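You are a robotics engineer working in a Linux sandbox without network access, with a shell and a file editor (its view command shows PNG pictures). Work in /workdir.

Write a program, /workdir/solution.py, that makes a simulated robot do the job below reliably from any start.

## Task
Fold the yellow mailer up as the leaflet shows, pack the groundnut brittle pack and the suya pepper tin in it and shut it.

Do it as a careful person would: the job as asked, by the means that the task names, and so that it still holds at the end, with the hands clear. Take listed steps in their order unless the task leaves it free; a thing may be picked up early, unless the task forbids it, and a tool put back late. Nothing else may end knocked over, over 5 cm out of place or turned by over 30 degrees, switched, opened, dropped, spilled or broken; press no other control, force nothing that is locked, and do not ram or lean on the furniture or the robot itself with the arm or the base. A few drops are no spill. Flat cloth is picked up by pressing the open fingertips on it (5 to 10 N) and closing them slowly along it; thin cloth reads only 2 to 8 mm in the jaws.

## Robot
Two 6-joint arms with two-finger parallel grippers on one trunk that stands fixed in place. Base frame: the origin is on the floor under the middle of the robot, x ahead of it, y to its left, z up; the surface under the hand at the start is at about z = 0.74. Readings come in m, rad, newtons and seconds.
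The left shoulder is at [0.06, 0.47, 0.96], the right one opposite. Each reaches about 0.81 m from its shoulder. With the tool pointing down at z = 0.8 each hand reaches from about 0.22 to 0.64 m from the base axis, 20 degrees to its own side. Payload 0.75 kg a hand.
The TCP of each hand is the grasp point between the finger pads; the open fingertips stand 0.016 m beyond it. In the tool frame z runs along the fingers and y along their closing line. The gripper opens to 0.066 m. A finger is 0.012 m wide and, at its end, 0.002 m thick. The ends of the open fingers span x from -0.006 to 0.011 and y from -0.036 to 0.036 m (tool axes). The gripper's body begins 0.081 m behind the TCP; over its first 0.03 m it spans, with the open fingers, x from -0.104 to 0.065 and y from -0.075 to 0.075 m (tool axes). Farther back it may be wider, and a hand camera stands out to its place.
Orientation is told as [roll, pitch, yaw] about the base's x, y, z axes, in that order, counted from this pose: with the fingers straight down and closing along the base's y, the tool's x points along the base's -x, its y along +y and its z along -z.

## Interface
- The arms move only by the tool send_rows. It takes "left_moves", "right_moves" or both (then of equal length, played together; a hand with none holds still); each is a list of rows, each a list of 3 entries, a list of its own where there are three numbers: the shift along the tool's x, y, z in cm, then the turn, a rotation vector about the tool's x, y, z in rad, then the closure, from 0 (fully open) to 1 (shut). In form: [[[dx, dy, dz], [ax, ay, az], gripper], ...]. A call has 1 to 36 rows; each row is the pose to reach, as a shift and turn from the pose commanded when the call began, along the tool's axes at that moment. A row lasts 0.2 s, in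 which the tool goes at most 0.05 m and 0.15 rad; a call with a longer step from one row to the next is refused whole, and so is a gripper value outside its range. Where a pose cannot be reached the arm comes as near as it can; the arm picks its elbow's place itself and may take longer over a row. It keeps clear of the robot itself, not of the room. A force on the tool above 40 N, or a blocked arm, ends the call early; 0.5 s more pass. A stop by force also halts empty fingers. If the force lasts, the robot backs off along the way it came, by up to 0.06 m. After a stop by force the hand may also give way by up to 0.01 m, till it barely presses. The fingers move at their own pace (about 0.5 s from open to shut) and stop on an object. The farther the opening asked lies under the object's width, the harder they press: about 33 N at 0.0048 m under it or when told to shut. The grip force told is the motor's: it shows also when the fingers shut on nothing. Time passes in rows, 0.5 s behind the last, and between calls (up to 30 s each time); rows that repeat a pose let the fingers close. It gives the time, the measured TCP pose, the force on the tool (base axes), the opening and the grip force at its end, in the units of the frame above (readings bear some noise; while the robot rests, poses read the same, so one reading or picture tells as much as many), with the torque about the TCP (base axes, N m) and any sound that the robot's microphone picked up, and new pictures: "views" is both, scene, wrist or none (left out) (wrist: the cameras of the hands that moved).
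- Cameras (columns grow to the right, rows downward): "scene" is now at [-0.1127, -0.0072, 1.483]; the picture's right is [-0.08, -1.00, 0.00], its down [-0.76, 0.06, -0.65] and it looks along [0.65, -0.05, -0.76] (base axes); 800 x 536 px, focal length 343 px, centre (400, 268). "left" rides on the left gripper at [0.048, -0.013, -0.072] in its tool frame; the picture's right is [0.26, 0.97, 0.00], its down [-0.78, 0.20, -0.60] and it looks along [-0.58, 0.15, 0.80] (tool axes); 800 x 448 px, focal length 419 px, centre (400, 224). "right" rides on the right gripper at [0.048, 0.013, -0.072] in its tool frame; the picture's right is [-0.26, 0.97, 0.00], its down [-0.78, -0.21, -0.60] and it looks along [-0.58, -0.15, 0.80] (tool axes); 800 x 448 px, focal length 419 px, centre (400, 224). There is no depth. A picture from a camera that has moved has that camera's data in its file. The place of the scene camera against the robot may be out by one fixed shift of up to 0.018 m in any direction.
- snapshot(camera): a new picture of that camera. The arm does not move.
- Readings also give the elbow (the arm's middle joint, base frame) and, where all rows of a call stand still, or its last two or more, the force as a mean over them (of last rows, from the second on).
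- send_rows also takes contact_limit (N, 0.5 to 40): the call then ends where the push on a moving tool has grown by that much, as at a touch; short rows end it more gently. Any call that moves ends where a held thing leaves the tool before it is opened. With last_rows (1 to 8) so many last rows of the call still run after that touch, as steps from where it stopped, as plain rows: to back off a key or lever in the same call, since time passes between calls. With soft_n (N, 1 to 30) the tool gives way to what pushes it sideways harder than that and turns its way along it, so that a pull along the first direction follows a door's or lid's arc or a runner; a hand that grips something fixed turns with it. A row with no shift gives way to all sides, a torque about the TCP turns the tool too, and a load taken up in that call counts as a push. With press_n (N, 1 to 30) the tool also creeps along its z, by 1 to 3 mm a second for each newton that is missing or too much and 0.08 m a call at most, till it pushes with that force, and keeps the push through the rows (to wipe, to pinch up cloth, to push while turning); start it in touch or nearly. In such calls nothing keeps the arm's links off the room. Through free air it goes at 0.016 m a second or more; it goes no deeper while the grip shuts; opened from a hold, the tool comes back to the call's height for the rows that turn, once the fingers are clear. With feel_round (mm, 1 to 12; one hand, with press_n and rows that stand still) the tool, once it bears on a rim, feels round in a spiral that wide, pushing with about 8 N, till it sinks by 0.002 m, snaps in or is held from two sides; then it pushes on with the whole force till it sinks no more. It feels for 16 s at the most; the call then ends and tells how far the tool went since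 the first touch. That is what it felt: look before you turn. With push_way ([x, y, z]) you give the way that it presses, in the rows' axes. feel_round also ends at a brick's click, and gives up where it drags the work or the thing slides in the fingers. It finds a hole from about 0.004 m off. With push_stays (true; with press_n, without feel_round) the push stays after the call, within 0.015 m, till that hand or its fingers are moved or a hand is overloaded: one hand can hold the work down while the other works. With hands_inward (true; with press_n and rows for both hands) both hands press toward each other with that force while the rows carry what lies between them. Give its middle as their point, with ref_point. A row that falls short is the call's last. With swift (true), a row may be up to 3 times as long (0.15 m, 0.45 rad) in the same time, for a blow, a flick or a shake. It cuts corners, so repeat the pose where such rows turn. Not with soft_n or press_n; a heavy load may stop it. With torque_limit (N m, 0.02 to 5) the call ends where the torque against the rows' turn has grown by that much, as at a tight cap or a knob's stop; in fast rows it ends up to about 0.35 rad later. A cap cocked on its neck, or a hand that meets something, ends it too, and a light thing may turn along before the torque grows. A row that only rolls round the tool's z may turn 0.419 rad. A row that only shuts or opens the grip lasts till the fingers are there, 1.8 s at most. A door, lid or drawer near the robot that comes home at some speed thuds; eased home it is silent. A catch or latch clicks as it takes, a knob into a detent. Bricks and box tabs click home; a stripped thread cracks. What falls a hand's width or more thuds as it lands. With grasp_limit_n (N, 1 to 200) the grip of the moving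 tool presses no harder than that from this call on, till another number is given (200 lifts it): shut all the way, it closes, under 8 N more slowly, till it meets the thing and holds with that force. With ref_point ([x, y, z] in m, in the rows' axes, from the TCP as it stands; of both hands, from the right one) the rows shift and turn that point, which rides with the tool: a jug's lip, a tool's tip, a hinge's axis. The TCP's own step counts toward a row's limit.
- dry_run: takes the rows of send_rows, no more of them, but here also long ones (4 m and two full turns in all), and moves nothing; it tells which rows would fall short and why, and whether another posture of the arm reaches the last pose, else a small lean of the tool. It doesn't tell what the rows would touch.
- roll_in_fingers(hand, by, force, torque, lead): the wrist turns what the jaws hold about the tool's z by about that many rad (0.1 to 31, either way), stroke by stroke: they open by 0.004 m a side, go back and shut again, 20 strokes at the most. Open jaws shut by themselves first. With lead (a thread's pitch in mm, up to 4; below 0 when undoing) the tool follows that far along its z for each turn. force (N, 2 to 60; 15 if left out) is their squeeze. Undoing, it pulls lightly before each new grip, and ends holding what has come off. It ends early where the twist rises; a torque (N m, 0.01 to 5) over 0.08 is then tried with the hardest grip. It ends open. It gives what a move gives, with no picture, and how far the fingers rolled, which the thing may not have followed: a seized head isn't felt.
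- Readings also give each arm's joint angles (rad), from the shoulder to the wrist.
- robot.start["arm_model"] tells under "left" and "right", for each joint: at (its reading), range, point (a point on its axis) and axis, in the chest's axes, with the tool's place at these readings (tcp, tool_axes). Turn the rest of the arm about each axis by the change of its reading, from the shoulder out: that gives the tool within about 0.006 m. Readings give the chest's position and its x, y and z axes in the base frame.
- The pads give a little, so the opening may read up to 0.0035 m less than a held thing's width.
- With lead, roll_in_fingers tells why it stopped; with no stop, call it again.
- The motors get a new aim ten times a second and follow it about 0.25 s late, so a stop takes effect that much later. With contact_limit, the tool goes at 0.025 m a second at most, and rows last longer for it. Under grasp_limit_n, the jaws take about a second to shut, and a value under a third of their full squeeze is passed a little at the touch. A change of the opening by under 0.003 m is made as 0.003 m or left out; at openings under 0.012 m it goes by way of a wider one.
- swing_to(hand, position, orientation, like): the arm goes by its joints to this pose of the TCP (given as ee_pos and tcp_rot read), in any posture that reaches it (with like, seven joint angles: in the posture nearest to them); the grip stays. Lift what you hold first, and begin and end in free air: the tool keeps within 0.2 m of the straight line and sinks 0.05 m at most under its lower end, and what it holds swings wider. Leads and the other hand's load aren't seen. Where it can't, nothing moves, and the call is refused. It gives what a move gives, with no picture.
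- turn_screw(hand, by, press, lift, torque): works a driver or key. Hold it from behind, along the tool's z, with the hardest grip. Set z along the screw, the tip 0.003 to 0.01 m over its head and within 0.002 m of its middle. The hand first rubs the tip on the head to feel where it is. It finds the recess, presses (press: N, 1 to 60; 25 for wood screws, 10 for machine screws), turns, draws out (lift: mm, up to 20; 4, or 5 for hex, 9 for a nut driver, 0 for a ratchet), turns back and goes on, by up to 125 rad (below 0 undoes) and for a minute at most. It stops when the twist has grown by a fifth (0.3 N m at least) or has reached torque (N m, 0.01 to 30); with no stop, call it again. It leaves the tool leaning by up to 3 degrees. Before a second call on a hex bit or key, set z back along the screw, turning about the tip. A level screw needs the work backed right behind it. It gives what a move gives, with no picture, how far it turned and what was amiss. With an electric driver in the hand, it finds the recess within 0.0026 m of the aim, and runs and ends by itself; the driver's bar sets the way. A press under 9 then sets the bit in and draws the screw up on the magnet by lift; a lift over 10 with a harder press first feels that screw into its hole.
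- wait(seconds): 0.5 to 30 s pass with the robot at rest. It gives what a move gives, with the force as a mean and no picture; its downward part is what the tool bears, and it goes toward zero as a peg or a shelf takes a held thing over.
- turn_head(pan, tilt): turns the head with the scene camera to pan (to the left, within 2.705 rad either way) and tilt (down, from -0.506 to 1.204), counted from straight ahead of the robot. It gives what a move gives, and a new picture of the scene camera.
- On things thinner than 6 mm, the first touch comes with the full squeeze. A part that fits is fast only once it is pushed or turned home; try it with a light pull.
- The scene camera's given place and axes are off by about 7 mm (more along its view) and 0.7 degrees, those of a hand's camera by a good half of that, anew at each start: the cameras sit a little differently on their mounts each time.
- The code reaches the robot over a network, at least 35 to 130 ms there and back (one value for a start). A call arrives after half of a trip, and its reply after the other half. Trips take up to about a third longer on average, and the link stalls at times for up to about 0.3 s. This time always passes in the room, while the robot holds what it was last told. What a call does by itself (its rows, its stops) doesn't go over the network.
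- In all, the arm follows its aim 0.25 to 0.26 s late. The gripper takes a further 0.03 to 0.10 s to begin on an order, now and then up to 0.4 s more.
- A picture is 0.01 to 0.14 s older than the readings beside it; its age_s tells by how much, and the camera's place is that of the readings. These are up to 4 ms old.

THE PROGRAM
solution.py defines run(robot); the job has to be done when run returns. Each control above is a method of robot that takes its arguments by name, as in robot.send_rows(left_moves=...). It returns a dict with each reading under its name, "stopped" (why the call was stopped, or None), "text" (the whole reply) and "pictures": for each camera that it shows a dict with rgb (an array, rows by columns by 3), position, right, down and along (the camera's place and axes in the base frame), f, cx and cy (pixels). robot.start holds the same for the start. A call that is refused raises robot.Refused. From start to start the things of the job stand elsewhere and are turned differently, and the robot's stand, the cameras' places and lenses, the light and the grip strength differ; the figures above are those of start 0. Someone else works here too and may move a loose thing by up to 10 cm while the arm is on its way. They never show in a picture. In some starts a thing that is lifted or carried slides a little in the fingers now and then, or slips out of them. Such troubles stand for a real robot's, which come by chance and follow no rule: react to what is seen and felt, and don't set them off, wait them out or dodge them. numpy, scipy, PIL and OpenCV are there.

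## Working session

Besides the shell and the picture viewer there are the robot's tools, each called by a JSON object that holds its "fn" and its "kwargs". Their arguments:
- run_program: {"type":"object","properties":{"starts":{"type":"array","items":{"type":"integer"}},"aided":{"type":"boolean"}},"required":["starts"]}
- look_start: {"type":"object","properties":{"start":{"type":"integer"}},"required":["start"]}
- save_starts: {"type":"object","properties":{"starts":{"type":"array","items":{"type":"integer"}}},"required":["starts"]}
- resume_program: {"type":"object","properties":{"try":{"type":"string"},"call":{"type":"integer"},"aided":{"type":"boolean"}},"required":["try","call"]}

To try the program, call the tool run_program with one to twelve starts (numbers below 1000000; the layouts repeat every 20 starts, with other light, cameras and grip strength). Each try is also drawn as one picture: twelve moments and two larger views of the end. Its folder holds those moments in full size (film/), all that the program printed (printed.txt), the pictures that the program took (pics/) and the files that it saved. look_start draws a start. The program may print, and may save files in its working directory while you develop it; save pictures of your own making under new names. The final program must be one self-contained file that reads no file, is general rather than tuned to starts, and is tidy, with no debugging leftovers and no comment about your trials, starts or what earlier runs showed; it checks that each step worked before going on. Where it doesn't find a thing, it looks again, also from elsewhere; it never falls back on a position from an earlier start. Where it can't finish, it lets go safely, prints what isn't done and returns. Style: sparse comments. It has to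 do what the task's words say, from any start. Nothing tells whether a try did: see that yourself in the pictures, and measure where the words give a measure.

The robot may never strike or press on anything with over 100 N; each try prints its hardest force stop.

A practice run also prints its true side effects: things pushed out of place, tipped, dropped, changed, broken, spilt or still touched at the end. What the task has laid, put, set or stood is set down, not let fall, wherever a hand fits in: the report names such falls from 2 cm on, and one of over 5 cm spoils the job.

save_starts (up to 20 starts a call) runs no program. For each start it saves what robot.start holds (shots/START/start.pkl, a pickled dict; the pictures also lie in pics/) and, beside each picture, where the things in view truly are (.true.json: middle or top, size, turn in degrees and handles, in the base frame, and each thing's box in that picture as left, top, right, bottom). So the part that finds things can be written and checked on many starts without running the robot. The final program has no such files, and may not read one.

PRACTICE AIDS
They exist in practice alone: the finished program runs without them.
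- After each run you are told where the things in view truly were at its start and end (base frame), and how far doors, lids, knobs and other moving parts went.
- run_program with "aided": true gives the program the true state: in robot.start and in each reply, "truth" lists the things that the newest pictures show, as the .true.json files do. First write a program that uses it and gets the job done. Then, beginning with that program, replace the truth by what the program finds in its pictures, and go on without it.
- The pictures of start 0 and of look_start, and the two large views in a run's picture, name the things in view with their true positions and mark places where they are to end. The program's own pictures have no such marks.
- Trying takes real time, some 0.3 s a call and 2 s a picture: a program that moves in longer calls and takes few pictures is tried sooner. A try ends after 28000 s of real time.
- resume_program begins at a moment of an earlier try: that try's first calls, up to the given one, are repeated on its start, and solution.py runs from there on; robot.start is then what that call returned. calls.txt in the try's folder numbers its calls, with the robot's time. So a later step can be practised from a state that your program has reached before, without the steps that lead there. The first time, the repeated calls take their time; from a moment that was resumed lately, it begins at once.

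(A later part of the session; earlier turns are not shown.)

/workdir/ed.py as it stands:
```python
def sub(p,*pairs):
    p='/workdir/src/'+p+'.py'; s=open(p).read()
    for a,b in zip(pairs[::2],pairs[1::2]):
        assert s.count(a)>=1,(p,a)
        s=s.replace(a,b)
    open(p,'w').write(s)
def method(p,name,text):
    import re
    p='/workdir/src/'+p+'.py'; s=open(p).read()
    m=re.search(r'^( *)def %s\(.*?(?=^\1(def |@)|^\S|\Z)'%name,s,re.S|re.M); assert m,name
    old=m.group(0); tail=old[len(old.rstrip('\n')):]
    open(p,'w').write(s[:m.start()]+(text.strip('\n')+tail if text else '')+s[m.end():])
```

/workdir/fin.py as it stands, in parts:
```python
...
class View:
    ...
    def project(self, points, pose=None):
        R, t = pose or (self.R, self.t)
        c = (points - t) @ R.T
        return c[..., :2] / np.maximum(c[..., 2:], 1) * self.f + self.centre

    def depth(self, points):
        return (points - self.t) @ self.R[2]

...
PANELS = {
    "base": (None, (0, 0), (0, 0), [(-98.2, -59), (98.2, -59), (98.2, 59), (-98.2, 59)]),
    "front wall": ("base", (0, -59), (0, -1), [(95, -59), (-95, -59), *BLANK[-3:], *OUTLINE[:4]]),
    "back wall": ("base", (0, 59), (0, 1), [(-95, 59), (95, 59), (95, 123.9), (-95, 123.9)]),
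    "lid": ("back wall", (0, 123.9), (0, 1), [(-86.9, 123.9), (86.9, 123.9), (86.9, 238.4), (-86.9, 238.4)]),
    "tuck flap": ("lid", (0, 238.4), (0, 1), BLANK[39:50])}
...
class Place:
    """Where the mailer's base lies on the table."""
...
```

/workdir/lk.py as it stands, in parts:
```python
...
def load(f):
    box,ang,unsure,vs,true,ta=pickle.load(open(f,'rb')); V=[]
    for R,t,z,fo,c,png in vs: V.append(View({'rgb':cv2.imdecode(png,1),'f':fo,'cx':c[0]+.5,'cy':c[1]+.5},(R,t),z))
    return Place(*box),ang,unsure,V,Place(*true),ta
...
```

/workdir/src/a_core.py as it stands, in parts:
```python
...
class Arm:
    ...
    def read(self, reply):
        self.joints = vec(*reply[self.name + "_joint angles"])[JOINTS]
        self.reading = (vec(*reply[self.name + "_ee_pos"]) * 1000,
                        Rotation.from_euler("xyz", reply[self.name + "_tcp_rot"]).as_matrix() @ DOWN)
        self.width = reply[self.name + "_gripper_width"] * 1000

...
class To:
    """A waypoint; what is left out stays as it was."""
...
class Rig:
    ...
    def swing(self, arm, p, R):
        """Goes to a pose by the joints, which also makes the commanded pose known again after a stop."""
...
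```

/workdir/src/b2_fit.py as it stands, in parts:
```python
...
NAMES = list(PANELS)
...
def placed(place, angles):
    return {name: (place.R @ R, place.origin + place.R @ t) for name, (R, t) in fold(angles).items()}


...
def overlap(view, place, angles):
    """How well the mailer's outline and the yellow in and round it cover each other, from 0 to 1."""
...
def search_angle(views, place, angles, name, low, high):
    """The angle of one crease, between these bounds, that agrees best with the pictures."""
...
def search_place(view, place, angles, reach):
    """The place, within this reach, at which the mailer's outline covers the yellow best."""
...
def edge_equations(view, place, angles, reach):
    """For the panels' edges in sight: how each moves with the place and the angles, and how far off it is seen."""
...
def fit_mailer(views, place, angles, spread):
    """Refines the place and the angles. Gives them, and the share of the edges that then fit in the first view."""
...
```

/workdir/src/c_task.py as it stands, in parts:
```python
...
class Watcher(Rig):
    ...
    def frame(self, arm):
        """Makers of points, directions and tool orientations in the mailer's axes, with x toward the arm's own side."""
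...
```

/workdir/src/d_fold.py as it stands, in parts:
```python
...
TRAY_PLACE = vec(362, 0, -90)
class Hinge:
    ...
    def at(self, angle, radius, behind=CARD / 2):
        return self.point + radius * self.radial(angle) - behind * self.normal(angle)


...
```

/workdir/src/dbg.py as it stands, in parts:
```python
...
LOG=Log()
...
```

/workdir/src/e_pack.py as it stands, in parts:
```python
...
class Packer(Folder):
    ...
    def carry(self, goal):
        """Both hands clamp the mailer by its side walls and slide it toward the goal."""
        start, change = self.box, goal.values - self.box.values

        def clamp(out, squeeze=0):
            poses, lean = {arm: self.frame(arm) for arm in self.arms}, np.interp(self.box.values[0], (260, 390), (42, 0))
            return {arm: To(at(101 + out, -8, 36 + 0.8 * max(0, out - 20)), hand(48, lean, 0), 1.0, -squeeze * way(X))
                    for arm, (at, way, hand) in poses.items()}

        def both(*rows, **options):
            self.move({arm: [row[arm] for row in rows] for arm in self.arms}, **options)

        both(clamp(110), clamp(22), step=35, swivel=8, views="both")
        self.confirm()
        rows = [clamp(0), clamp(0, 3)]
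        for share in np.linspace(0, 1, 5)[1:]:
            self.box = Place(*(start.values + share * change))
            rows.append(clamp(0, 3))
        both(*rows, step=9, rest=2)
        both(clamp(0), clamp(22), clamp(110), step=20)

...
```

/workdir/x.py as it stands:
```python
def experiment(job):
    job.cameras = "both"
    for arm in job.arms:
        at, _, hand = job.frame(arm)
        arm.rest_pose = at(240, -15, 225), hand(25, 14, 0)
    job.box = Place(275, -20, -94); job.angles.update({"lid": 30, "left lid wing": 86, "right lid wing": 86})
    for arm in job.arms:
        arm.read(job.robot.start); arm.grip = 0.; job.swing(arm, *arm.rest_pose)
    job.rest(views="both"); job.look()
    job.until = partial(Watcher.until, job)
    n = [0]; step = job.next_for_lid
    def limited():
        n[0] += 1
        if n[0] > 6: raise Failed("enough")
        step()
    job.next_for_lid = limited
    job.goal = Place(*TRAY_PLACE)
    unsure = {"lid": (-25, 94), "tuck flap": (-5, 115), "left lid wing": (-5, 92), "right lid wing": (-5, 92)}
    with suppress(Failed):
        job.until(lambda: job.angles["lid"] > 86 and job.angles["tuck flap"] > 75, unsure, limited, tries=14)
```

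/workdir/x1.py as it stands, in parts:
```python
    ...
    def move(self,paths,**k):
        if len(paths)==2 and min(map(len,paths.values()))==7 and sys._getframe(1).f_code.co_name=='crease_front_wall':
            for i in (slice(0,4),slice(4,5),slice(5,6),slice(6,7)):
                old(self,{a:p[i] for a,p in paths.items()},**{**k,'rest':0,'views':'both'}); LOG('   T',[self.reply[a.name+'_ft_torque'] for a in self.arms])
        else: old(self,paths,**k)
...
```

```bash
cd /workdir && cat lk2.py lk.py; cat src/b2_fit.py | sed -n '60,172p'; ls runs/070_start101/*.pkl | head -20
```

```text
import sys
A=sys.argv[1:]
from lk import *
ims=[]
for a in A:
    f=glob.glob('runs/%s*%s/look_%s.pkl'%tuple(a.split('_')))[0]; box,ang,unsure,V,true,ta=load(f); v=V[0]
    px=np.stack(np.meshgrid(np.arange(240,560),np.arange(150,390)),-1).reshape(-1,2)
    cov=(cast(v,placed(true,ta),px)[0]!=-1).reshape(240,320); card=v.card[150:390,240:560]; im=v.rgb[150:390,240:560,::-1].copy()
    o=im.copy(); o[cov&(card<0)]=(255,0,0); o[~cov&(card>0)]=(0,0,255); ims.append(np.vstack([im,o]))
cv2.imwrite('m1.png',cv2.resize(np.hstack(ims),None,fx=1.5,fy=1.5))
import sys,pickle,glob,mk,time
from multiprocessing import Pool
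exec(mk.build())
def load(f):
    box,ang,unsure,vs,true,ta=pickle.load(open(f,'rb')); V=[]
    for R,t,z,fo,c,png in vs: V.append(View({'rgb':cv2.imdecode(png,1),'f':fo,'cx':c[0]+.5,'cy':c[1]+.5},(R,t),z))
    return Place(*box),ang,unsure,V,Place(*true),ta
def one(f):
    box,ang,unsure,V,true,ta=load(f); LOG.fit=''; t=time.process_time()
    if 'tuck flap' in unsure or 'left lid wing' in unsure:
        if '064' in f: ang.update({'back wall':90,'front wall':90})
        unsure={'lid':(-20,94),'tuck flap':(-5,115),'left lid wing':(0,92),'right lid wing':(0,92)}
    r=find_mailer(V,box,ang,unsure)
    d=np.linalg.norm(r[0].origin-true.origin) if r else 999
    return f[14:17]+f[-8:-4],d,LOG.fit,' '.join('%s=%.0f/%.0f'%(SHORT[k],r[1][k],ta[k]) for k in unsure) if r else '',time.process_time()-t
if __name__=='__main__':
    r=Pool(2).map(one,sorted(glob.glob('runs/%s*/look_*.pkl'%sys.argv[1])))
    print(np.percentile([float(x[2].split('o')[1][:4]) for x in r if x[1]<6 and len(x[2])<16],[0,2,5,25,50]))
    for x in r:
        if x[1]>6 or len(x[2])>16 or 'lw' in x[3]: print(x[0],'%.0f'%x[1],x[2],x[3],'%.1fs'%x[4])
    """How well the mailer's outline and the yellow in and round it cover each other, from 0 to 1."""
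    frames = placed(place, angles)
    corners = corners_of(frames, NAMES)
    pixels = pixels_round(view, np.vstack([corners + 14 * way for way in (X, -X, Y, -Y)]), 12000)
    card, yellow, arms = (image[pixels[:, 1], pixels[:, 0]] for image in (view.card, view.yellow, view.arms))
    shown = cast(view, frames, pixels)[0]
    right, bare = (shown != -1) & (card > 0), (shown > 0) & (card < 0) & (arms == 0)
    stray = (shown == -1) & (card > 0) & (yellow > 0.4 * view.level)
    return right.sum() / ((right | bare | stray).sum() + 50)


def search_angle(views, place, angles, name, low, high):
    """The angle of one crease, between these bounds, that agrees best with the pictures."""
    tried = np.linspace(low, high, 2 + int((high - low) / 3))
    moving = family(name)
    frames = [placed(place, {**angles, name: a}) for a in tried]
    costs = np.zeros(len(tried))
    for view in views:
        pixels = pixels_round(view, np.vstack([corners_of(f, moving) for f in frames]), 9000)
        if len(pixels):
            behind = cast(view, {n: f for n, f in frames[0].items() if n not in moving}, pixels)
            costs += [mismatch(view, pixels, cast(view, {n: f[n] for n in moving}, pixels, behind)[0]) for f in frames]
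    return tried[np.argmin(costs + 0.02 * np.abs(tried - angles[name]))]


def search_place(view, place, angles, reach):
    """The place, within this reach, at which the mailer's outline covers the yellow best."""
    pixels = pixels_round(view, corners_of(placed(place, angles), NAMES), np.inf)
    low, high = pixels.min(0) - 30, pixels.max(0) + 30
    pixels = np.stack(np.meshgrid(*(np.arange(a, b) for a, b in zip(low, high))), -1)
    card = cv2.copyMakeBorder(view.card, *[200] * 4, cv2.BORDER_CONSTANT)
    best = (-np.inf, place)
    for yaw in np.arange(-3, 4) * reach / 12:
        frames = placed(Place(*(place.values + [0, 0, yaw])), angles)
        shape = (cast(view, frames, pixels.reshape(-1, 2))[0] != -1).reshape(pixels.shape[:2]).astype(np.float32)
        r = int(reach / 2.4)
        area = card[low[1] + 200 - r:high[1] + 200 + r, low[0] + 200 - r:high[0] + 200 + r]
        _, score, _, at = cv2.minMaxLoc(cv2.matchTemplate(area, shape, cv2.TM_CCORR))
        if score > best[0]:
            middle = view.on_plane(view.project(place.origin) + at - r, TABLE)[0]
            best = score, Place(*middle[:2], place.values[2] + yaw)
    return best[1]


def edge_equations(view, place, angles, reach):
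    """For the panels' edges in sight: how each moves with the place and the angles, and how far off it is seen."""
    frames = placed(place, angles)
    points, along, outward, owner = [], [], [], []
    for k, (R, t) in enumerate(frames[name] for name in NAMES):
        flat, way = RIMS[k]
        points.append(np.c_[flat, np.full(len(flat), CARD * ((view.t - t) @ R[:, 2] > CARD / 2))] @ R.T + t)
        along.append(way @ R[:, :2].T)
        outward.append(np.cross(along[-1], R[:, 2]))
        owner.append(np.full(len(flat), k))
    points, along, outward, owner = map(np.concatenate, (points, along, outward, owner))
    pixels, normals = view.across(points, along, outward)
    own, beyond = (cast(view, frames, pixels + s * normals)[0] for s in (-1.2, 0.5))
    facing = np.array([frames[name][0][:, 2] for name in NAMES])
    flush = (beyond >= 0) & (np.abs((facing[beyond] * facing[owner]).sum(1)) > 0.9)
    seen = (own == owner) & ~flush & view.inside(pixels) & (view.depth(points) > 30)
    points, along, owner, pixels, normals, beyond = (a[seen] for a in (points, along, owner, pixels, normals, beyond))
    (offset, drop), (offset2, rise) = (find_drops(s * view.yellow, pixels, normals, reach, 0.3 * view.level, view.arms) for s in (1, -1))
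    rising = (beyond >= 0) & (rise > drop)
    offset, drop = np.where(rising, offset2, offset), np.where(rising, rise, drop)
    weight = np.clip(drop / view.level / 0.25 - 0.3, 0, 1) * np.where(beyond == -1, 1, 0.3)
    weight *= np.linalg.norm(view.project(points + 4 * along) - pixels, axis=1).clip(0, 2) / 2
    motions = [X + 0 * points, Y + 0 * points, np.cross(np.radians(Z), points - place.origin)]
    for name in NAMES[1:]:
        (R, t), (_, point, out, _) = frames[name], PANELS[name]
        moved = np.isin(owner, [NAMES.index(n) for n in family(name)])[:, None]
        motions.append(moved * np.cross(R @ np.radians(np.cross(vec(*out, 0), Z)), points - t - R @ vec(*point, CARD / 2)))
    return np.array([((view.project(points + m) - pixels) * normals).sum(1) for m in motions]).T, offset, weight


def fit_mailer(views, place, angles, spread):
    """Refines the place and the angles. Gives them, and the share of the edges that then fit in the first view."""
    x = first = np.r_[place.values, [angles[name] for name in NAMES[1:]]]
    stiffness = 1 / np.r_[10, 10, 3, [spread.get(name, 2) for name in NAMES[1:]]] ** 2
    for reach in (4, 3, 2, 2):
        found = []
        for view in views:
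            J, offset, weight = edge_equations(view, place, angles, reach * view.zoom)
            found.append((J / view.zoom, offset / view.zoom, weight))
        J, offset, weight = map(np.concatenate, zip(*found))
        d = np.zeros(len(x))
        for _ in range(3):
            w = 0.5 * weight / (1 + ((offset - J @ d) / (reach / 3)) ** 2) ** 2
            d = np.linalg.solve(J.T @ (J * w[:, None]) + np.diag(stiffness), J.T @ (w * offset) + stiffness * (first - x))
        x = x + d
        place, angles = Place(*x[:3]), dict(zip(NAMES[1:], x[3:]))
    J, offset, weight = found[0]
    return place, angles, (weight * (np.abs(offset - J @ d) < 0.8)).sum() / (weight.sum() + 5)


def find_mailer(views, place, guesses, unsure):
    """The mailer's place and angles, sought near this place first and then farther off; None if nothing fits the pictures."""
    best = (1.25, None)
    for reach, angles in product((0, 35, 130), guesses):
        found, angles = place, dict(angles)
        for attempt in range(1 + bool(unsure) + bool(reach)):
            if reach and attempt < 2:
                found = search_place(views[0], found, angles, 35 if attempt else reach)
            for name, bounds in unsure.items():
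                angles[name] = search_angle(views, found, angles, name, *bounds)
            found, fitted, edges = fit_mailer(views, found, angles, dict.fromkeys(unsure, 8))
            angles.update({name: fitted[name] for name in unsure})
        area = overlap(views[0], found, angles)
        LOG.fit = getattr(LOG, 'fit', '') + 'r%d q%.2f o%.2f ' % (reach, edges, area)  #DBG
        if area > 0.74 and edges + area > best[0] + 0.03:
            best = edges + area, (found, angles)
        if best[0] > 1.68:
            break
    return best[1]
runs/070_start101/look_231.pkl
runs/070_start101/look_232.pkl
runs/070_start101/look_235.pkl
runs/070_start101/look_236.pkl
runs/070_start101/look_243.pkl
runs/070_start101/look_244.pkl
runs/070_start101/look_247.pkl
runs/070_start101/look_248.pkl
runs/070_start101/look_255.pkl
runs/070_start101/look_256.pkl
runs/070_start101/look_259.pkl
runs/070_start101/look_260.pkl
runs/070_start101/look_267.pkl
```

```bash
cd /workdir && cat > lk3.py <<'EOF'
# lk3.py 070_101_235 ... : all views of saved looks, with the true model's edges (green) and the fitted one's (red)
import sys
A=sys.argv[1:]
from lk import *
rows=[]
def draw(v,im,place,ang,col):
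    fr=placed(place,ang)
    for n in NAMES:
        R,t=fr[n]; P=np.c_[np.array(PANELS[n][3]),np.full(len(PANELS[n][3]),1.5)]@R.T+t
        if (v.depth(P)>20).all(): cv2.polylines(im,[np.int32(v.project(P)*8)],True,col,1,cv2.LINE_AA,3)
for a in A:
    f=glob.glob('runs/%s*%s/look_%s.pkl'%tuple(a.split('_')))[0]; box,ang,unsure,V,true,ta=load(f); ims=[]
    for k,v in enumerate(V):
        im=v.rgb[:,:,::-1].copy()
        if k==0:
            c=np.int32(v.project(true.at(0,0,60))).ravel(); draw(v,im,true,ta,(0,160,0)); im=cv2.resize(im[c[1]-84:c[1]+84,c[0]-110:c[0]+110],(440,336),interpolation=cv2.INTER_CUBIC)
        else: draw(v,im,true,ta,(0,160,0)); im=cv2.resize(im,(600,336))
        ims.append(im)
    while len(ims)<3: ims.append(np.zeros((336,600,3),np.uint8))
    rows.append(np.hstack(ims))
cv2.imwrite('m1.png',np.vstack(rows))
EOF
python3 lk3.py 070_101_235 070_101_236 070_101_243
```

```text
(no output)
```

View /workdir/m1.png

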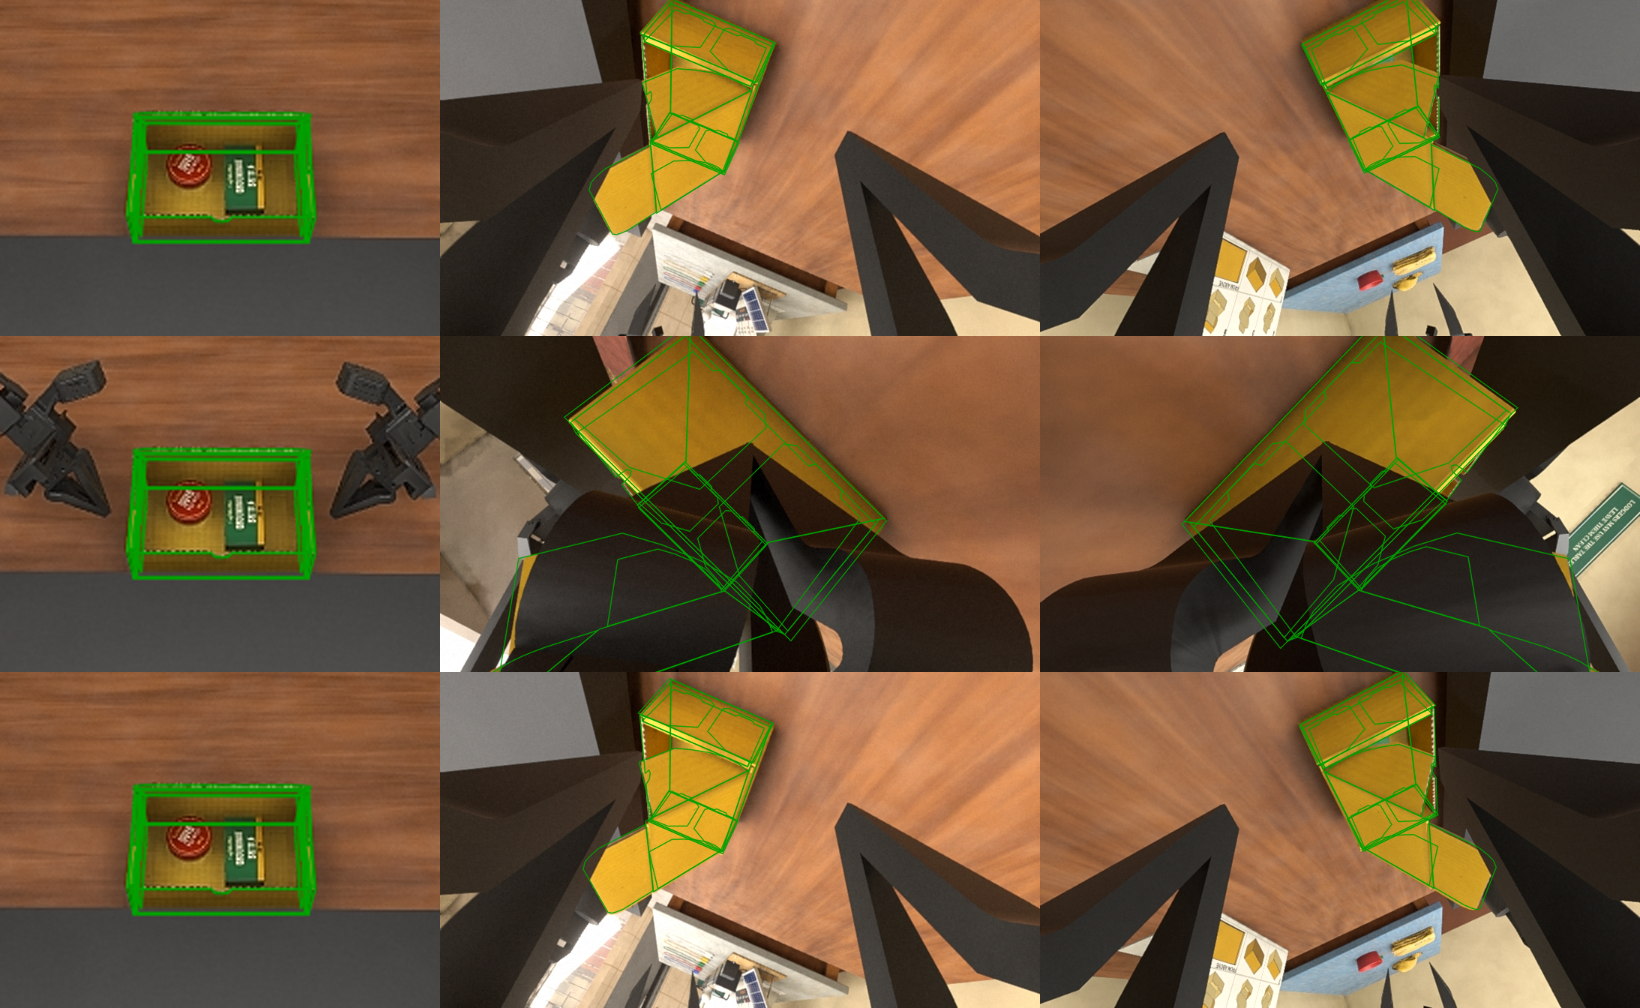

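```bash
cd /workdir && sed -n '1,60p' src/b2_fit.py; sed -n '/^class View/,/^def find_drops/p' src/b_vision.py | head -90
```

```text
# ---------------------------------------------------------------- the mailer as it is being folded

NAMES = list(PANELS)
FLAT = np.full((880, 1000), -1, np.int8)
for _k, _name in enumerate(NAMES):
    cv2.fillPoly(FLAT, [np.int32((np.array(PANELS[_name][3]) + [250, 130]) * 32 - 8)], _k, shift=4)
RIMS = [edge_samples(np.array(PANELS[name][3], float), 4.0) for name in NAMES]


def family(name):
    """A panel and all that hang on it."""
    return [name] + [n for child in NAMES if PANELS[child][0] == name for n in family(child)]


def placed(place, angles):
    return {name: (place.R @ R, place.origin + place.R @ t) for name, (R, t) in fold(angles).items()}


def cast(view, frames, pixels, behind=None):
    """For each pixel, the number of the panel that it shows (-1: none, -2: a cut edge) and its distance."""
    rays = np.c_[(pixels - view.centre) / view.f, np.ones(len(pixels))] @ view.R
    shown, depth = (a.copy() for a in behind) if behind else (np.full(len(pixels), -1), np.full(len(pixels), np.inf))
    for name, (R, t) in frames.items():
        k, eye, way = NAMES.index(name), R.T @ (view.t - t), R.T @ rays.T
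        near = CARD * (eye[2] > CARD / 2)
        for z, label in ((near, k), (CARD - near, -2)):
            s = (z - eye[2]) / (way[2] + 1e-9)
            hit = FLAT[np.clip((eye[1] + 130 + s * way[1]) * 2, 0, 879).astype(int),
                       np.clip((eye[0] + 250 + s * way[0]) * 2, 0, 999).astype(int)] == k
            hit &= (s > 0) & (s < depth)
            shown[hit], depth[hit] = label, s[hit]
    return shown, depth


def mismatch(view, pixels, shown):
    """How badly these pixels agree with the panels that they should show."""
    card, shade = (image[pixels[:, 1], pixels[:, 0]] for image in (view.card, view.shade))
    yellow, other = np.maximum(card, 0), np.maximum(-card, 0)
    mean = np.bincount(shown + 2, yellow * shade) / (np.bincount(shown + 2, yellow) + 1e-6)
    uneven = np.minimum(np.abs(shade - mean[shown + 2]) / 0.4, 1)
    return np.where(shown == -1, yellow, 0.6 * yellow * uneven + other * np.where(shown == -2, 0.3, 1)).sum()


def pixels_round(view, points, count):
    """About so many evenly spread pixels that cover these points."""
    corners = view.project(points[view.depth(points) > 20]).reshape(-1, 2)
    size = np.array(view.card.shape[::-1])
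    low, high = np.clip(corners.min(0, initial=1e4) - 4, 0, size), np.clip(corners.max(0, initial=-1e4) + 4, 0, size)
    step = max(1.0, np.sqrt(np.prod(np.maximum(high - low, 0)) / count))
    return np.stack(np.meshgrid(*(np.arange(a, b, step).astype(int) for a, b in zip(low, high))), -1).reshape(-1, 2)


def corners_of(frames, names):
    return np.vstack([np.c_[PANELS[n][3], np.zeros(len(PANELS[n][3]))] @ frames[n][0].T + frames[n][1] for n in names])


def overlap(view, place, angles):
    """How well the mailer's outline and the yellow in and round it cover each other, from 0 to 1."""
class View:
    """A picture and the pose of its camera: R turns base axes into camera axes, t is its place."""

    def __init__(self, picture, pose=None, zoom=1):
        self.rgb = picture["rgb"]
        self.f = picture["f"]
        self.centre = vec(picture["cx"], picture["cy"]) - 0.5
        self.R, self.t = pose or (nearest_rotation([picture["right"], picture["down"], picture["along"]]),
                                  vec(*picture["position"]) * 1000)
        self.soft = cv2.GaussianBlur(self.rgb.astype(np.float32), (0, 0), 0.7)
        self.zoom = zoom
        red, green, blue = self.soft.transpose(2, 0, 1)
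        self.yellow = green - blue
        self.level = np.percentile(self.yellow, 99)
        self.shade = np.log(green + 10)
        self.grey = np.abs(red - blue) + np.abs(self.yellow) < 0.35 * red + 6
        self.card = np.clip((self.yellow - 0.54 * (red - blue)) / (0.1 * np.abs(red - blue) + 2), -1, 1) * ~self.grey
        self.card[green > 1.1 * red + 3] = -1
        self.arms = cv2.morphologyEx(np.uint8(self.grey & (red < self.level)), cv2.MORPH_OPEN, np.ones((3 * zoom, 3 * zoom)))
        self.arms = cv2.dilate(self.arms, np.ones((7, 7)))

    def project(self, points, pose=None):
        R, t = pose or (self.R, self.t)
        c = (points - t) @ R.T
        return c[..., :2] / np.maximum(c[..., 2:], 1) * self.f + self.centre

    def depth(self, points):
        return (points - self.t) @ self.R[2]

    def inside(self, pixels, margin=4):
        high, wide = self.yellow.shape
        return (pixels.min(-1) > margin) & (pixels[..., 0] < wide - 1 - margin) & (pixels[..., 1] < high - 1 - margin)

    def on_plane(self, pixels, z):
        rays = np.c_[(np.atleast_2d(pixels) - self.centre) / self.f, np.ones(len(np.atleast_2d(pixels)))] @ self.R
        return self.t + rays * ((z - self.t[2]) / rays[:, 2:])

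    def across(self, points, along, outward):
        """Pixels of edge points, and the unit directions that cross the edges outward there."""
        pixels = self.project(points)
        tangent = self.project(points + along) - pixels
        normal = tangent[:, ::-1] * [1, -1] / (np.linalg.norm(tangent, axis=1, keepdims=True) + 1e-9)
        return pixels, normal * np.sign(((self.project(points + outward) - pixels) * normal).sum(1, keepdims=True))


def find_drops(image, pixels, normals, reach, cap=np.inf, blind=None):
```

```bash
cd /workdir && cat > t1.py <<'EOF'
from lk import *
# at the true pose and around it along y: per-view edge share and overlap
for a in ('070_101_232','070_101_235','070_101_236','070_101_243'):
    f=glob.glob('runs/%s*%s/look_%s.pkl'%tuple(a.split('_')))[0]; box,ang,unsure,V,true,ta=load(f); print(a)
    A={**ang,**{k:ta[k] for k in ('lid','tuck flap')}}
    for dy in (-16,-8,-4,0,4,8,12):
        P=Place(*(true.values+[dy,0,0])); o=''
        for v in V:
            J,off,w=edge_equations(v,P,A,4*v.zoom); o+=' | o%.2f n%3.0f in%3.0f'%(overlap(v,P,A),w.sum(),(w*(abs(off/v.zoom)<.8)).sum())
        print('%3d'%dy,o)
EOF
python3 t1.py
```

```text
070_101_232
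-16  | o0.82 n 44 in 19 | o0.47 n 16 in  9 | o0.48 n 13 in  6
 -8  | o0.91 n 60 in 25 | o0.49 n 17 in 12 | o0.46 n 13 in  6
 -4  | o0.95 n 78 in 29 | o0.50 n 16 in 10 | o0.46 n 13 in  7
  0  | o0.95 n 99 in 39 | o0.51 n 14 in 10 | o0.44 n 10 in  7
  4  | o0.93 n111 in 43 | o0.46 n 12 in  7 | o0.40 n  8 in  6
  8  | o0.90 n109 in 55 | o0.42 n  9 in  5 | o0.36 n  7 in  4
 12  | o0.86 n102 in 63 | o0.38 n  8 in  4 | o0.32 n  5 in  3
070_101_235
-16  | o0.81 n 50 in 23 | o0.78 n 68 in 10 | o0.77 n 62 in  1
 -8  | o0.90 n 57 in 28 | o0.88 n120 in 13 | o0.88 n121 in  2
 -4  | o0.94 n 87 in 30 | o0.95 n130 in 64 | o0.94 n 89 in 43
  0  | o0.96 n109 in 46 | o0.97 n129 in 75 | o0.95 n116 in 49
  4  | o0.93 n113 in 30 | o0.93 n126 in 28 | o0.91 n114 in  5
  8  | o0.91 n113 in 72 | o0.87 n121 in 14 | o0.84 n112 in  2
 12  | o0.87 n104 in 79 | o0.81 n 77 in 12 | o0.77 n 56 in  2
070_101_236
-16  | o0.81 n 54 in 25 | o0.48 n 16 in  2 | o0.51 n 18 in  6
 -8  | o0.90 n 59 in 29 | o0.50 n 15 in  2 | o0.48 n 19 in  6
 -4  | o0.94 n 88 in 30 | o0.51 n 14 in  3 | o0.47 n 17 in  6
  0  | o0.95 n109 in 44 | o0.51 n 13 in  2 | o0.46 n 16 in  5
  4  | o0.93 n114 in 30 | o0.50 n 11 in  2 | o0.44 n 14 in  5
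  8  | o0.91 n114 in 71 | o0.45 n  8 in  2 | o0.40 n 11 in  4
 12  | o0.87 n105 in 73 | o0.41 n  8 in  2 | o0.37 n 10 in  3
070_101_243
-16  | o0.81 n 54 in 26 | o0.74 n 55 in 10 | o0.74 n 34 in  8
 -8  | o0.90 n 60 in 29 | o0.84 n123 in 12 | o0.84 n 82 in  8
 -4  | o0.94 n 90 in 29 | o0.90 n140 in 19 | o0.91 n106 in 12
  0  | o0.95 n110 in 44 | o0.96 n137 in104 | o0.97 n120 in 92
  4  | o0.93 n115 in 30 | o0.95 n131 in 52 | o0.95 n120 in 38
  8  | o0.90 n115 in 70 | o0.89 n126 in 15 | o0.88 n116 in  9
 12  | o0.87 n106 in 77 | o0.83 n117 in 12 | o0.81 n101 in  9
```

```bash
cd /workdir && cat > e1.py <<'EOF'
from ed import *
sub('b2_fit','''the share of the edges that then fit in the first view."""''','''the share of the edges that then fit in each view."""''',
'''    J, offset, weight = found[0]
    return place, angles, (weight * (np.abs(offset - J @ d) < 0.8)).sum() / (weight.sum() + 5)
''','''    return place, angles, [(weight * (np.abs(offset - J @ d) < 0.8)).sum() / (weight.sum() + 5) for J, offset, weight in found]
''')
method('b2_fit','find_mailer','''
def find_mailer(views, place, guesses, unsure):
    """The mailer's place and angles, sought near this place first and then farther off; None if nothing fits the pictures."""
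    best = (-np.inf, None)
    for reach, angles in product((0, 35, 130), guesses):
        found, angles = place, dict(angles)
        for attempt in range(1 + bool(unsure) + bool(reach)):
            if reach and attempt < 2:
                found = search_place(views[0], found, angles, 35 if attempt else reach)
            for name, bounds in unsure.items():
                angles[name] = search_angle(views, found, angles, name, *bounds)
            found, fitted, edges = fit_mailer(views, found, angles, dict.fromkeys(unsure, 8))
            angles.update({name: fitted[name] for name in unsure})
        areas = [overlap(view, found, angles) for view in views]
        score = np.mean(edges) + 3 * np.mean(areas)
        LOG.fit = getattr(LOG, 'fit', '') + 'r%d q%.2f o%.2f ' % (reach, edges[0], areas[0])  #DBG
        if areas[0] > 0.74 and edges[0] + areas[0] > 1.25 and score > best[0] + 0.04:
            best = score, (found, angles)
            if edges[0] + areas[0] > 1.68 and areas[0] > 0.85:
                break
    return best[1]
''')
sub('e_pack','rows = [clamp(0), clamp(0, 3)]','rows = [clamp(0), clamp(0, 8)]','rows.append(clamp(0, 3))','rows.append(clamp(0, 8))')
EOF
python3 e1.py; sed -i 's/r=find_mailer(V,box,ang,unsure)/r=find_mailer(V,box,[ang],unsure)/' lk.py; python3 - <<'EOF'
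s=open('/workdir/lk.py').read()
s=s.replace("if x[1]>6 or len(x[2])>16 or 'lw' in x[3]: print(x[0],'%.0f'%x[1],x[2],x[3],'%.1fs'%x[4])","if x[1]>6 or len(x[2])>16: print(x[0],'%.0f'%x[1],x[2][-60:],x[3],'%.1fs'%x[4])")
open('/workdir/lk.py','w').write(s)
EOF
python3 lk.py 070; time python3 lk.py 064
```

```text
[0.87 0.88 0.89 0.91 0.95]
103_189 38 r0 q0.61 o0.54 r35 q0.47 o0.87 r130 q0.53 o0.86  B=6/79 lid=-24/-14 lo=62/52 lt=0/31 li=84/70 3.2s
103_190 50 r0 q0.85 o0.84 r35 q0.49 o0.88 r130 q0.45 o0.87   1.1s
103_198 3 r0 q0.46 o0.78 r35 q0.93 o0.92  B=51/46 lid=-18/-14 lo=42/41 lt=18/33 li=88/74 2.0s
103_199 4 r0 q0.67 o0.87 r35 q0.84 o0.90   0.6s
105_084 2 r0 q0.58 o0.67 r35 q0.76 o0.95  F=63/62 lfe=8/6 rfe=4/0 1.1s
105_085 2 r0 q0.73 o0.95 r35 q0.76 o0.93 r130 q0.76 o0.93   0.8s
105_250 3 r0 q0.77 o0.87 r35 q0.77 o0.87 r130 q0.77 o0.87  lid=24/26 tuck=-2/-1 lw=82/84 rw=83/84 5.7s
105_266 999 r0 q0.83 o0.63 r35 q0.78 o0.70 r130 q0.78 o0.70   5.4s
105_275 999 r0 q0.38 o0.37 r35 q0.76 o0.61 r130 q0.50 o0.66   5.4s
105_284 999 r0 q0.09 o0.17 r35 q0.43 o0.33 r130 q0.44 o0.58   5.4s
105_285 999 r0 q0.21 o0.16 r35 q0.64 o0.34 r130 q0.48 o0.63   5.6s
105_286 999 r0 q0.18 o0.16 r35 q0.66 o0.35 r130 q0.55 o0.66   5.3s
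107_075 2 r0 q0.53 o0.63 r35 q0.78 o0.90  F=63/60 rfe=4/6 lfe=3/0 1.0s
107_076 2 r0 q0.72 o0.90 r35 q0.71 o0.90 r130 q0.71 o0.90   0.9s
107_271 0 r0 q0.31 o0.42 r35 q0.85 o0.76 r130 q0.93 o0.97  lid=90/91 tuck=95/88 lw=86/89 rw=76/89 5.6s
107_279 0 r0 q0.87 o0.66 r35 q0.94 o0.98  lid=90/91 tuck=95/88 lw=83/89 rw=76/89 3.6sTraceback (most recent call last):
  File "/workdir/lk.py", line 18, in <module>
    print(np.percentile([float(x[2].split('o')[1][:4]) for x in r if x[1]<6 and len(x[2])<16],[0,2,5,25,50]))
          ~~~~~~~~~~~~~^^^^^^^^^^^^^^^^^^^^^^^^^^^^^^^^^^^^^^^^^^^^^^^^^^^^^^^^^^^^^^^^^^^^^^^^^^^^^^^^^^^^^
    return _quantile_unchecked(
        a, q, axis, out, overwrite_input, method, keepdims, weights)
    return _ureduce(a,
                    func=_quantile_ureduce_func,
    ...<5 lines>...
                    overwrite_input=overwrite_input,
                    method=method)
    r = func(a, **kwargs)
    result = _quantile(arr,
                       quantiles=q,
    ...<2 lines>...
                       out=out,
                       weights=wgt)
    slices_having_nans = np.isnan(arr[-1, ...])
                                  ~~~^^^^^^^^^
IndexError: index -1 is out of bounds for axis 0 with size 0

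real	0m52.388s
user	1m41.221s
sys	0m0.994s
```

```bash
cd /workdir && sed -i '/np.percentile/d' lk.py && python3 lk.py 070 | cut -c1-150; python3 mk.py exp 8 069 x.py
```

```text
101_231 1 r0 q0.61 o0.94 r35 q0.61 o0.94 r130 q0.61 o0.94   1.1s
101_232 9 r0 q0.78 o0.90   0.1s
101_235 1 r0 q0.39 o0.41 r35 q0.83 o0.82 r130 q0.68 o0.96  lid=32/30 tuck=-6/-1 lw=87/86 rw=85/86 5.6s
101_236 18 r0 q0.70 o0.81 r35 q0.72 o0.90 r130 q0.72 o0.90   1.0s
101_243 2 r0 q0.47 o0.96 r35 q0.46 o0.96 r130 q0.46 o0.96  lid=31/30 tuck=-2/-1 lw=84/86 rw=87/86 5.7s
101_244 9 r0 q0.80 o0.92   0.1s
101_247 0 r0 q0.23 o0.41 r35 q0.81 o0.83 r130 q0.53 o0.95  lid=31/30 tuck=-4/-1 lw=87/86 rw=83/85 5.8s
101_248 14 r0 q0.74 o0.84 r35 q0.72 o0.92 r130 q0.72 o0.92   1.0s
101_255 1 r0 q0.50 o0.96 r35 q0.50 o0.96 r130 q0.50 o0.96  lid=32/30 tuck=-2/-1 lw=84/86 rw=84/85 5.7s
101_256 7 r0 q0.73 o0.93 r35 q0.79 o0.93 r130 q0.79 o0.93   1.0s
101_259 0 r0 q0.15 o0.40 r35 q0.80 o0.83 r130 q0.54 o0.96  lid=32/30 tuck=-3/-1 lw=86/86 rw=86/85 5.6s
101_260 15 r0 q0.73 o0.83 r35 q0.76 o0.92 r130 q0.76 o0.92   1.0s
101_267 1 r0 q0.45 o0.95 r35 q0.45 o0.95 r130 q0.45 o0.95  lid=31/30 tuck=-3/-1 lw=86/86 rw=87/85 5.7s
runs/069_start101 ['== checkpoint 8 call 228 t 597.8 clicks 4\n']
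1899 lines
```

{"fn": "resume_program", "kwargs": {"try": "069_start101", "call": 237, "aided": true}}

```text
start 101: the program ran to its end; ended at 772 s after 31 calls; force stops 0; side effects: none; picture: runs/071_start101/film.png
truly, at the start (base frame, m): yellow mailer middle [0.319, 0.087, 0.741], turned -100.0 degrees; groundnut brittle pack middle [0.526, -0.193, 0.749], turned -97.0 degrees; yellow mailer inside top [0.323, 0.086, 0.743], turned -100.0 degrees; suya pepper tin middle [0.56, 0.285, 0.749], turned 7.0 degrees; yellow mailer right back ear middle [0.387, -0.048, 0.741], turned to 0.0 degrees (shut 90.0, open 0.0); yellow mailer right outer wall middle [0.297, -0.042, 0.741], turned to -0.0 degrees (shut 90.0, open 0.0); yellow mailer right wall top middle [0.291, -0.078, 0.741], turned to 0.0 degrees (shut 90.0, open 0.0); yellow mailer right inner wall middle [0.285, -0.113, 0.741], turned to 0.0 degrees (shut 90.0, open 0.0); yellow mailer left inner wall middle [0.353, 0.286, 0.741], turned to 0.0 degrees (shut 90.0, open 0.0); yellow mailer right lid wing middle [0.48, -0.053, 0.741], turned to 0.0 degrees (shut 90.0, open 0.0); yellow mailer left back ear middle [0.428, 0.191, 0.741], turned to 0.0 degrees (shut 90.0, open 0.0); yellow mailer right front ear middle [0.21, -0.018, 0.741], turned to -0.0 degrees (shut 90.0, open 0.0); yellow mailer left wall top middle [0.347, 0.251, 0.741], turned to 0.0 degrees (shut 90.0, open 0.0); yellow mailer back wall middle [0.409, 0.071, 0.741], turned to -0.0 degrees (shut 90.0, open 0.0); yellow mailer left outer wall middle [0.341, 0.216, 0.741], turned to -0.0 degrees (shut 90.0, open 0.0); yellow mailer left lid wing middle [0.517, 0.166, 0.741], turned to 0.0 degrees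 (shut 90.0, open 0.0)
truly, at the end (base frame, m): yellow mailer middle [0.269, -0.009, 0.741], turned -95.0 degrees; groundnut brittle pack middle [0.282, -0.038, 0.752], turned -5.0 degrees; yellow mailer inside top [0.273, -0.009, 0.743], turned -95.0 degrees; suya pepper tin middle [0.303, 0.029, 0.752], turned -31.0 degrees; yellow mailer right lid wing middle [0.271, -0.098, 0.845], turned to 85.1 degrees (shut 90.0, open 0.0); yellow mailer left lid wing middle [0.285, 0.079, 0.845], turned to 85.9 degrees (shut 90.0, open 0.0); yellow mailer right wall top middle [0.262, -0.104, 0.807], turned to 82.4 degrees (shut 90.0, open 0.0); yellow mailer left wall top middle [0.277, 0.086, 0.807], turned to 82.4 degrees (shut 90.0, open 0.0); yellow mailer tuck flap middle [0.257, -0.008, 0.931], turned to -0.7 degrees (shut 90.0, open 0.0); yellow mailer right outer wall middle [0.261, -0.107, 0.774], turned to 89.6 degrees (shut 90.0, open 0.0); yellow mailer right inner wall middle [0.262, -0.1, 0.775], turned to 96.9 degrees (shut 90.0, open 0.0); yellow mailer left outer wall middle [0.277, 0.09, 0.774], turned to 89.6 degrees (shut 90.0, open 0.0); yellow mailer lid middle [0.299, -0.011, 0.856], turned to 29.8 degrees (shut 90.0, open 0.0); yellow mailer left inner wall middle [0.276, 0.082, 0.775], turned to 96.9 degrees (shut 90.0, open 0.0); yellow mailer right front ear middle [0.229, -0.101, 0.773], turned to 89.5 degrees (shut 90.0, open 0.0); yellow mailer back wall middle [0.328, -0.013, 0.774], turned to 90.1 degrees (shut 90.0, open 0.0)
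truly, parts that move: yellow mailer right back ear turns from 90 (shut) to 0 (open) degrees: 0 at the start, 0 to 0 on the way, 0 at the end; yellow mailer right outer wall turns from 90 (shut) to 0 (open) degrees: -0 at the start, -0 to 89.6 on the way, 89.6 at the end; yellow mailer right wall top turns from 90 (shut) to 0 (open) degrees: 0 at the start, 0 to 82.4 on the way, 82.4 at the end; yellow mailer right inner wall turns from 90 (shut) to 0 (open) degrees: 0 at the start, 0 to 96.9 on the way, 96.9 at the end; yellow mailer left inner wall turns from 90 (shut) to 0 (open) degrees: 0 at the start, 0 to 96.9 on the way, 96.9 at the end; yellow mailer right lid wing turns from 90 (shut) to 0 (open) degrees: 0 at the start, 0 to 85.5 on the way, 85.1 at the end; yellow mailer left back ear turns from 90 (shut) to 0 (open) degrees: 0 at the start, 0 to 0 on the way, 0 at the end; yellow mailer right front ear turns from 90 (shut) to 0 (open) degrees: -0 at the start, -0 to 89.5 on the way, 89.5 at the end
The mailer is folded, packed and shut.
```

```bash
cd /workdir && ./lg 071 190 | sed 's/r[0-9]* q[0-9.]* o[0-9.]* \(r[0-9]* q\)/\1/g' | grep -v 'withdraw' | head -60
```

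```text
229 experiment:7 |L p(-261 59 224) e(-1 -0 -1) F(0 1 3) w66   # M(271 -21 741)y-94 t0 F=90 B=90 lid=30 tuck=-1 lfe=90 rfe=89 lbe=90 rbe=90 lo=90 lt=82 li=97 ro=90 rt=82 ri=97 lw=86 rw=86 
230 experiment:7 |R p(219 78 224) e(-1 0 -1) F(-1 0 2) w66   
231 rest:3   
  look3 r35 q0.66 o0.95 r130 q0.66 o0.95 (277 -20 -94) d(-0.3 0.8 -0.6) 
232 carry:12 |L p(-123 -8 39) e(-0 -0 1) F(-3 -5 4) w0 |R p(123 -8 36) e(0 -0 -1) F(3 -3 3) w0   
  look3 r0 q0.80 o0.90 (285 -18 -91) d(-2.5 9.0 2.7) 
STOPPED the mailer has been moved
239 rest:3   
  look3 r0 q0.65 o0.93 r35 q0.64 o0.93 r130 q0.64 o0.93 (277 -20 -94) d(0.3 1.1 -0.5) lid=30/30 tuck=-2/-1 lw=85/86 rw=82/86
240 carry:12 |L p(-122 -11 36) e(1 -3 -2) F(-3 -5 4) w0 |R p(122 -8 36) e(-1 0 -1) F(3 -3 4) w0   
  look3 r35 q0.68 o0.93 r130 q0.68 o0.93 (278 -20 -96) d(-0.4 2.1 -1.9) 
241 carry:18 |L p(-91 -18 39) e(10 -10 3) F(3 4 -4) w0 |R p(89 -15 40) e(-12 -7 4) F(3 -4 4) w0   # M(271 -10 741)y-93 t0 rw=85 
242 carry:19 |L p(-211 -8 108) e(0 -0 0) F(3 6 -4) w0 |R p(210 -8 107) e(-1 -0 -1) F(-3 7 -4) w0   
243 rest:3   
  look3 r0 q0.34 o0.40 r35 q0.51 o0.93 r130 q0.64 o0.93 (276 -9 -94) d(-0.3 -0.0 -1.0) lid=31/30 tuck=-5/-1 lw=86/86 rw=81/85
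244 carry:12 |L p(-122 -8 38) e(1 -0 1) F(-3 -4 3) w0 |R p(124 -10 37) e(1 -2 -1) F(4 -3 3) w0   
  look3 r35 q0.66 o0.92 r130 q0.66 o0.92 (279 -9 -95) d(0.0 2.9 -2.1) 
245 carry:18 |L p(-91 -18 39) e(10 -10 3) F(1 3 -5) w0 |R p(89 -15 40) e(-12 -7 4) F(2 -4 4) w0   # M(270 -9 741)y-94 t0 
246 carry:19 |L p(-211 -10 109) e(-0 -2 1) F(2 5 -5) w0 |R p(209 -6 108) e(-2 2 0) F(-2 6 -3) w0   
247 rest:3   # rfe=90 
  look3 r0 q0.30 o0.39 r35 q0.59 o0.96 r130 q0.58 o0.96 (275 -8 -94) d(0.1 0.2 -0.1) lid=32/30 tuck=-5/-1 lw=86/86 rw=80/85
248 carry:12 |L p(-125 -9 39) e(-2 -1 1) F(-3 -4 4) w0 |R p(124 -10 38) e(1 -2 0) F(3 -4 4) w0   
  look3 r35 q0.62 o0.95 r130 q0.62 o0.95 (280 -8 -95) d(-0.5 4.7 -1.1) 
249 carry:18 |L p(-92 -16 39) e(9 -8 3) F(3 5 -5) w0 |R p(88 -17 39) e(-13 -9 3) F(3 -5 3) w0   # M(270 -8 741)y-94 t0 
250 carry:19 |L p(-212 -8 107) e(-1 -0 -1) F(2 5 -4) w0 |R p(212 -7 108) e(1 1 -0) F(-1 4 -4) w0   
251 rest:3   
  look3 r0 q0.19 o0.40 r35 q0.54 o0.92 r130 q0.61 o0.93 (275 -7 -94) d(-0.1 0.1 -0.3) lid=30/30 tuck=-4/-1 lw=86/86 rw=81/85
252 carry:12 |L p(-124 -7 36) e(-1 1 -2) F(-2 -3 2) w0 |R p(122 -9 37) e(-1 -1 -0) F(3 -3 4) w0   
  look3 r35 q0.63 o0.92 r130 q0.63 o0.92 (277 -7 -96) d(0.1 2.1 -1.9) 
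253 carry:18 |L p(-91 -17 40) e(10 -9 4) F(2 4 -4) w0 |R p(89 -16 39) e(-12 -8 3) F(2 -6 3) w0   # M(269 -8 741)y-94 t0 
254 carry:19 |L p(-212 -7 108) e(-1 1 -0) F(2 6 -4) w0 |R p(211 -7 108) e(0 1 0) F(-3 6 -4) w0   
255 rest:3   
  look3 r0 q0.36 o0.42 r35 q0.61 o0.95 r130 q0.62 o0.92 (275 -6 -94) d(-0.9 1.2 -0.5) lid=30/30 tuck=-5/-1 lw=86/86 rw=82/85
256 carry:12 |L p(-122 -7 37) e(1 1 -0) F(-2 -4 3) w0 |R p(124 -9 37) e(1 -1 -1) F(3 -4 3) w0   
  look3 r35 q0.67 o0.91 r130 q0.67 o0.91 (276 -7 -96) d(-0.7 1.7 -1.8) 
257 carry:18 |L p(-91 -16 38) e(10 -8 2) F(3 6 -6) w0 |R p(90 -18 41) e(-11 -10 5) F(4 -4 2) w0   # M(269 -9 741)y-95 t0 
258 carry:19 |L p(-211 -8 109) e(-0 -0 1) F(2 5 -4) w0 |R p(210 -6 109) e(-1 2 1) F(-2 6 -4) w0   
259 rest:3   
  look3 r0 q0.26 o0.40 r35 q0.62 o0.96 r130 q0.60 o0.96 (275 -8 -95) d(-0.4 0.5 0.3) lid=31/30 tuck=-4/-1 lw=86/86 rw=79/85
```

```bash
cd /workdir && cat > x.py <<'EOF'
def experiment(job):
    self = job
    for arm in job.arms:
        at, _, hand = job.frame(arm)
        arm.rest_pose = at(240, -15, 225), hand(25, 14, 0)
    job.box = Place(276, -20, -94); job.angles.update({"lid": 30, "left lid wing": 86, "right lid wing": 86})
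    for arm in job.arms:
        arm.read(job.robot.start); arm.grip = 0.; job.swing(arm, *arm.rest_pose)
    goal = Place(*TRAY_PLACE)
    start, change = self.box, goal.values - self.box.values
    def clamp(out, squeeze=0):
        poses, lean = {arm: self.frame(arm) for arm in self.arms}, np.interp(self.box.values[0], (260, 390), (42, 0))
        return {arm: To(at(101 + out, -8, 36 + 0.8 * max(0, out - 20)), hand(48, lean, 0), 1.0, -squeeze * way(X))
                for arm, (at, way, hand) in poses.items()}
    def both(*rows, **options):
        self.move({arm: [row[arm] for row in rows] for arm in self.arms}, **options)
    both(clamp(110), clamp(22), step=35, swivel=8)
    both(clamp(0), step=9, views="both")
    both(clamp(0, 8), step=9, views="both")
    for share in np.linspace(0, 1, 5)[1:]:
        self.box = Place(*(start.values + share * change))
        both(clamp(0, 8), step=9, views="both")
EOF
python3 mk.py exp 8 069 x.py
```

```text
runs/069_start101 ['== checkpoint 8 call 228 t 597.8 clicks 4\n']
1901 lines
```

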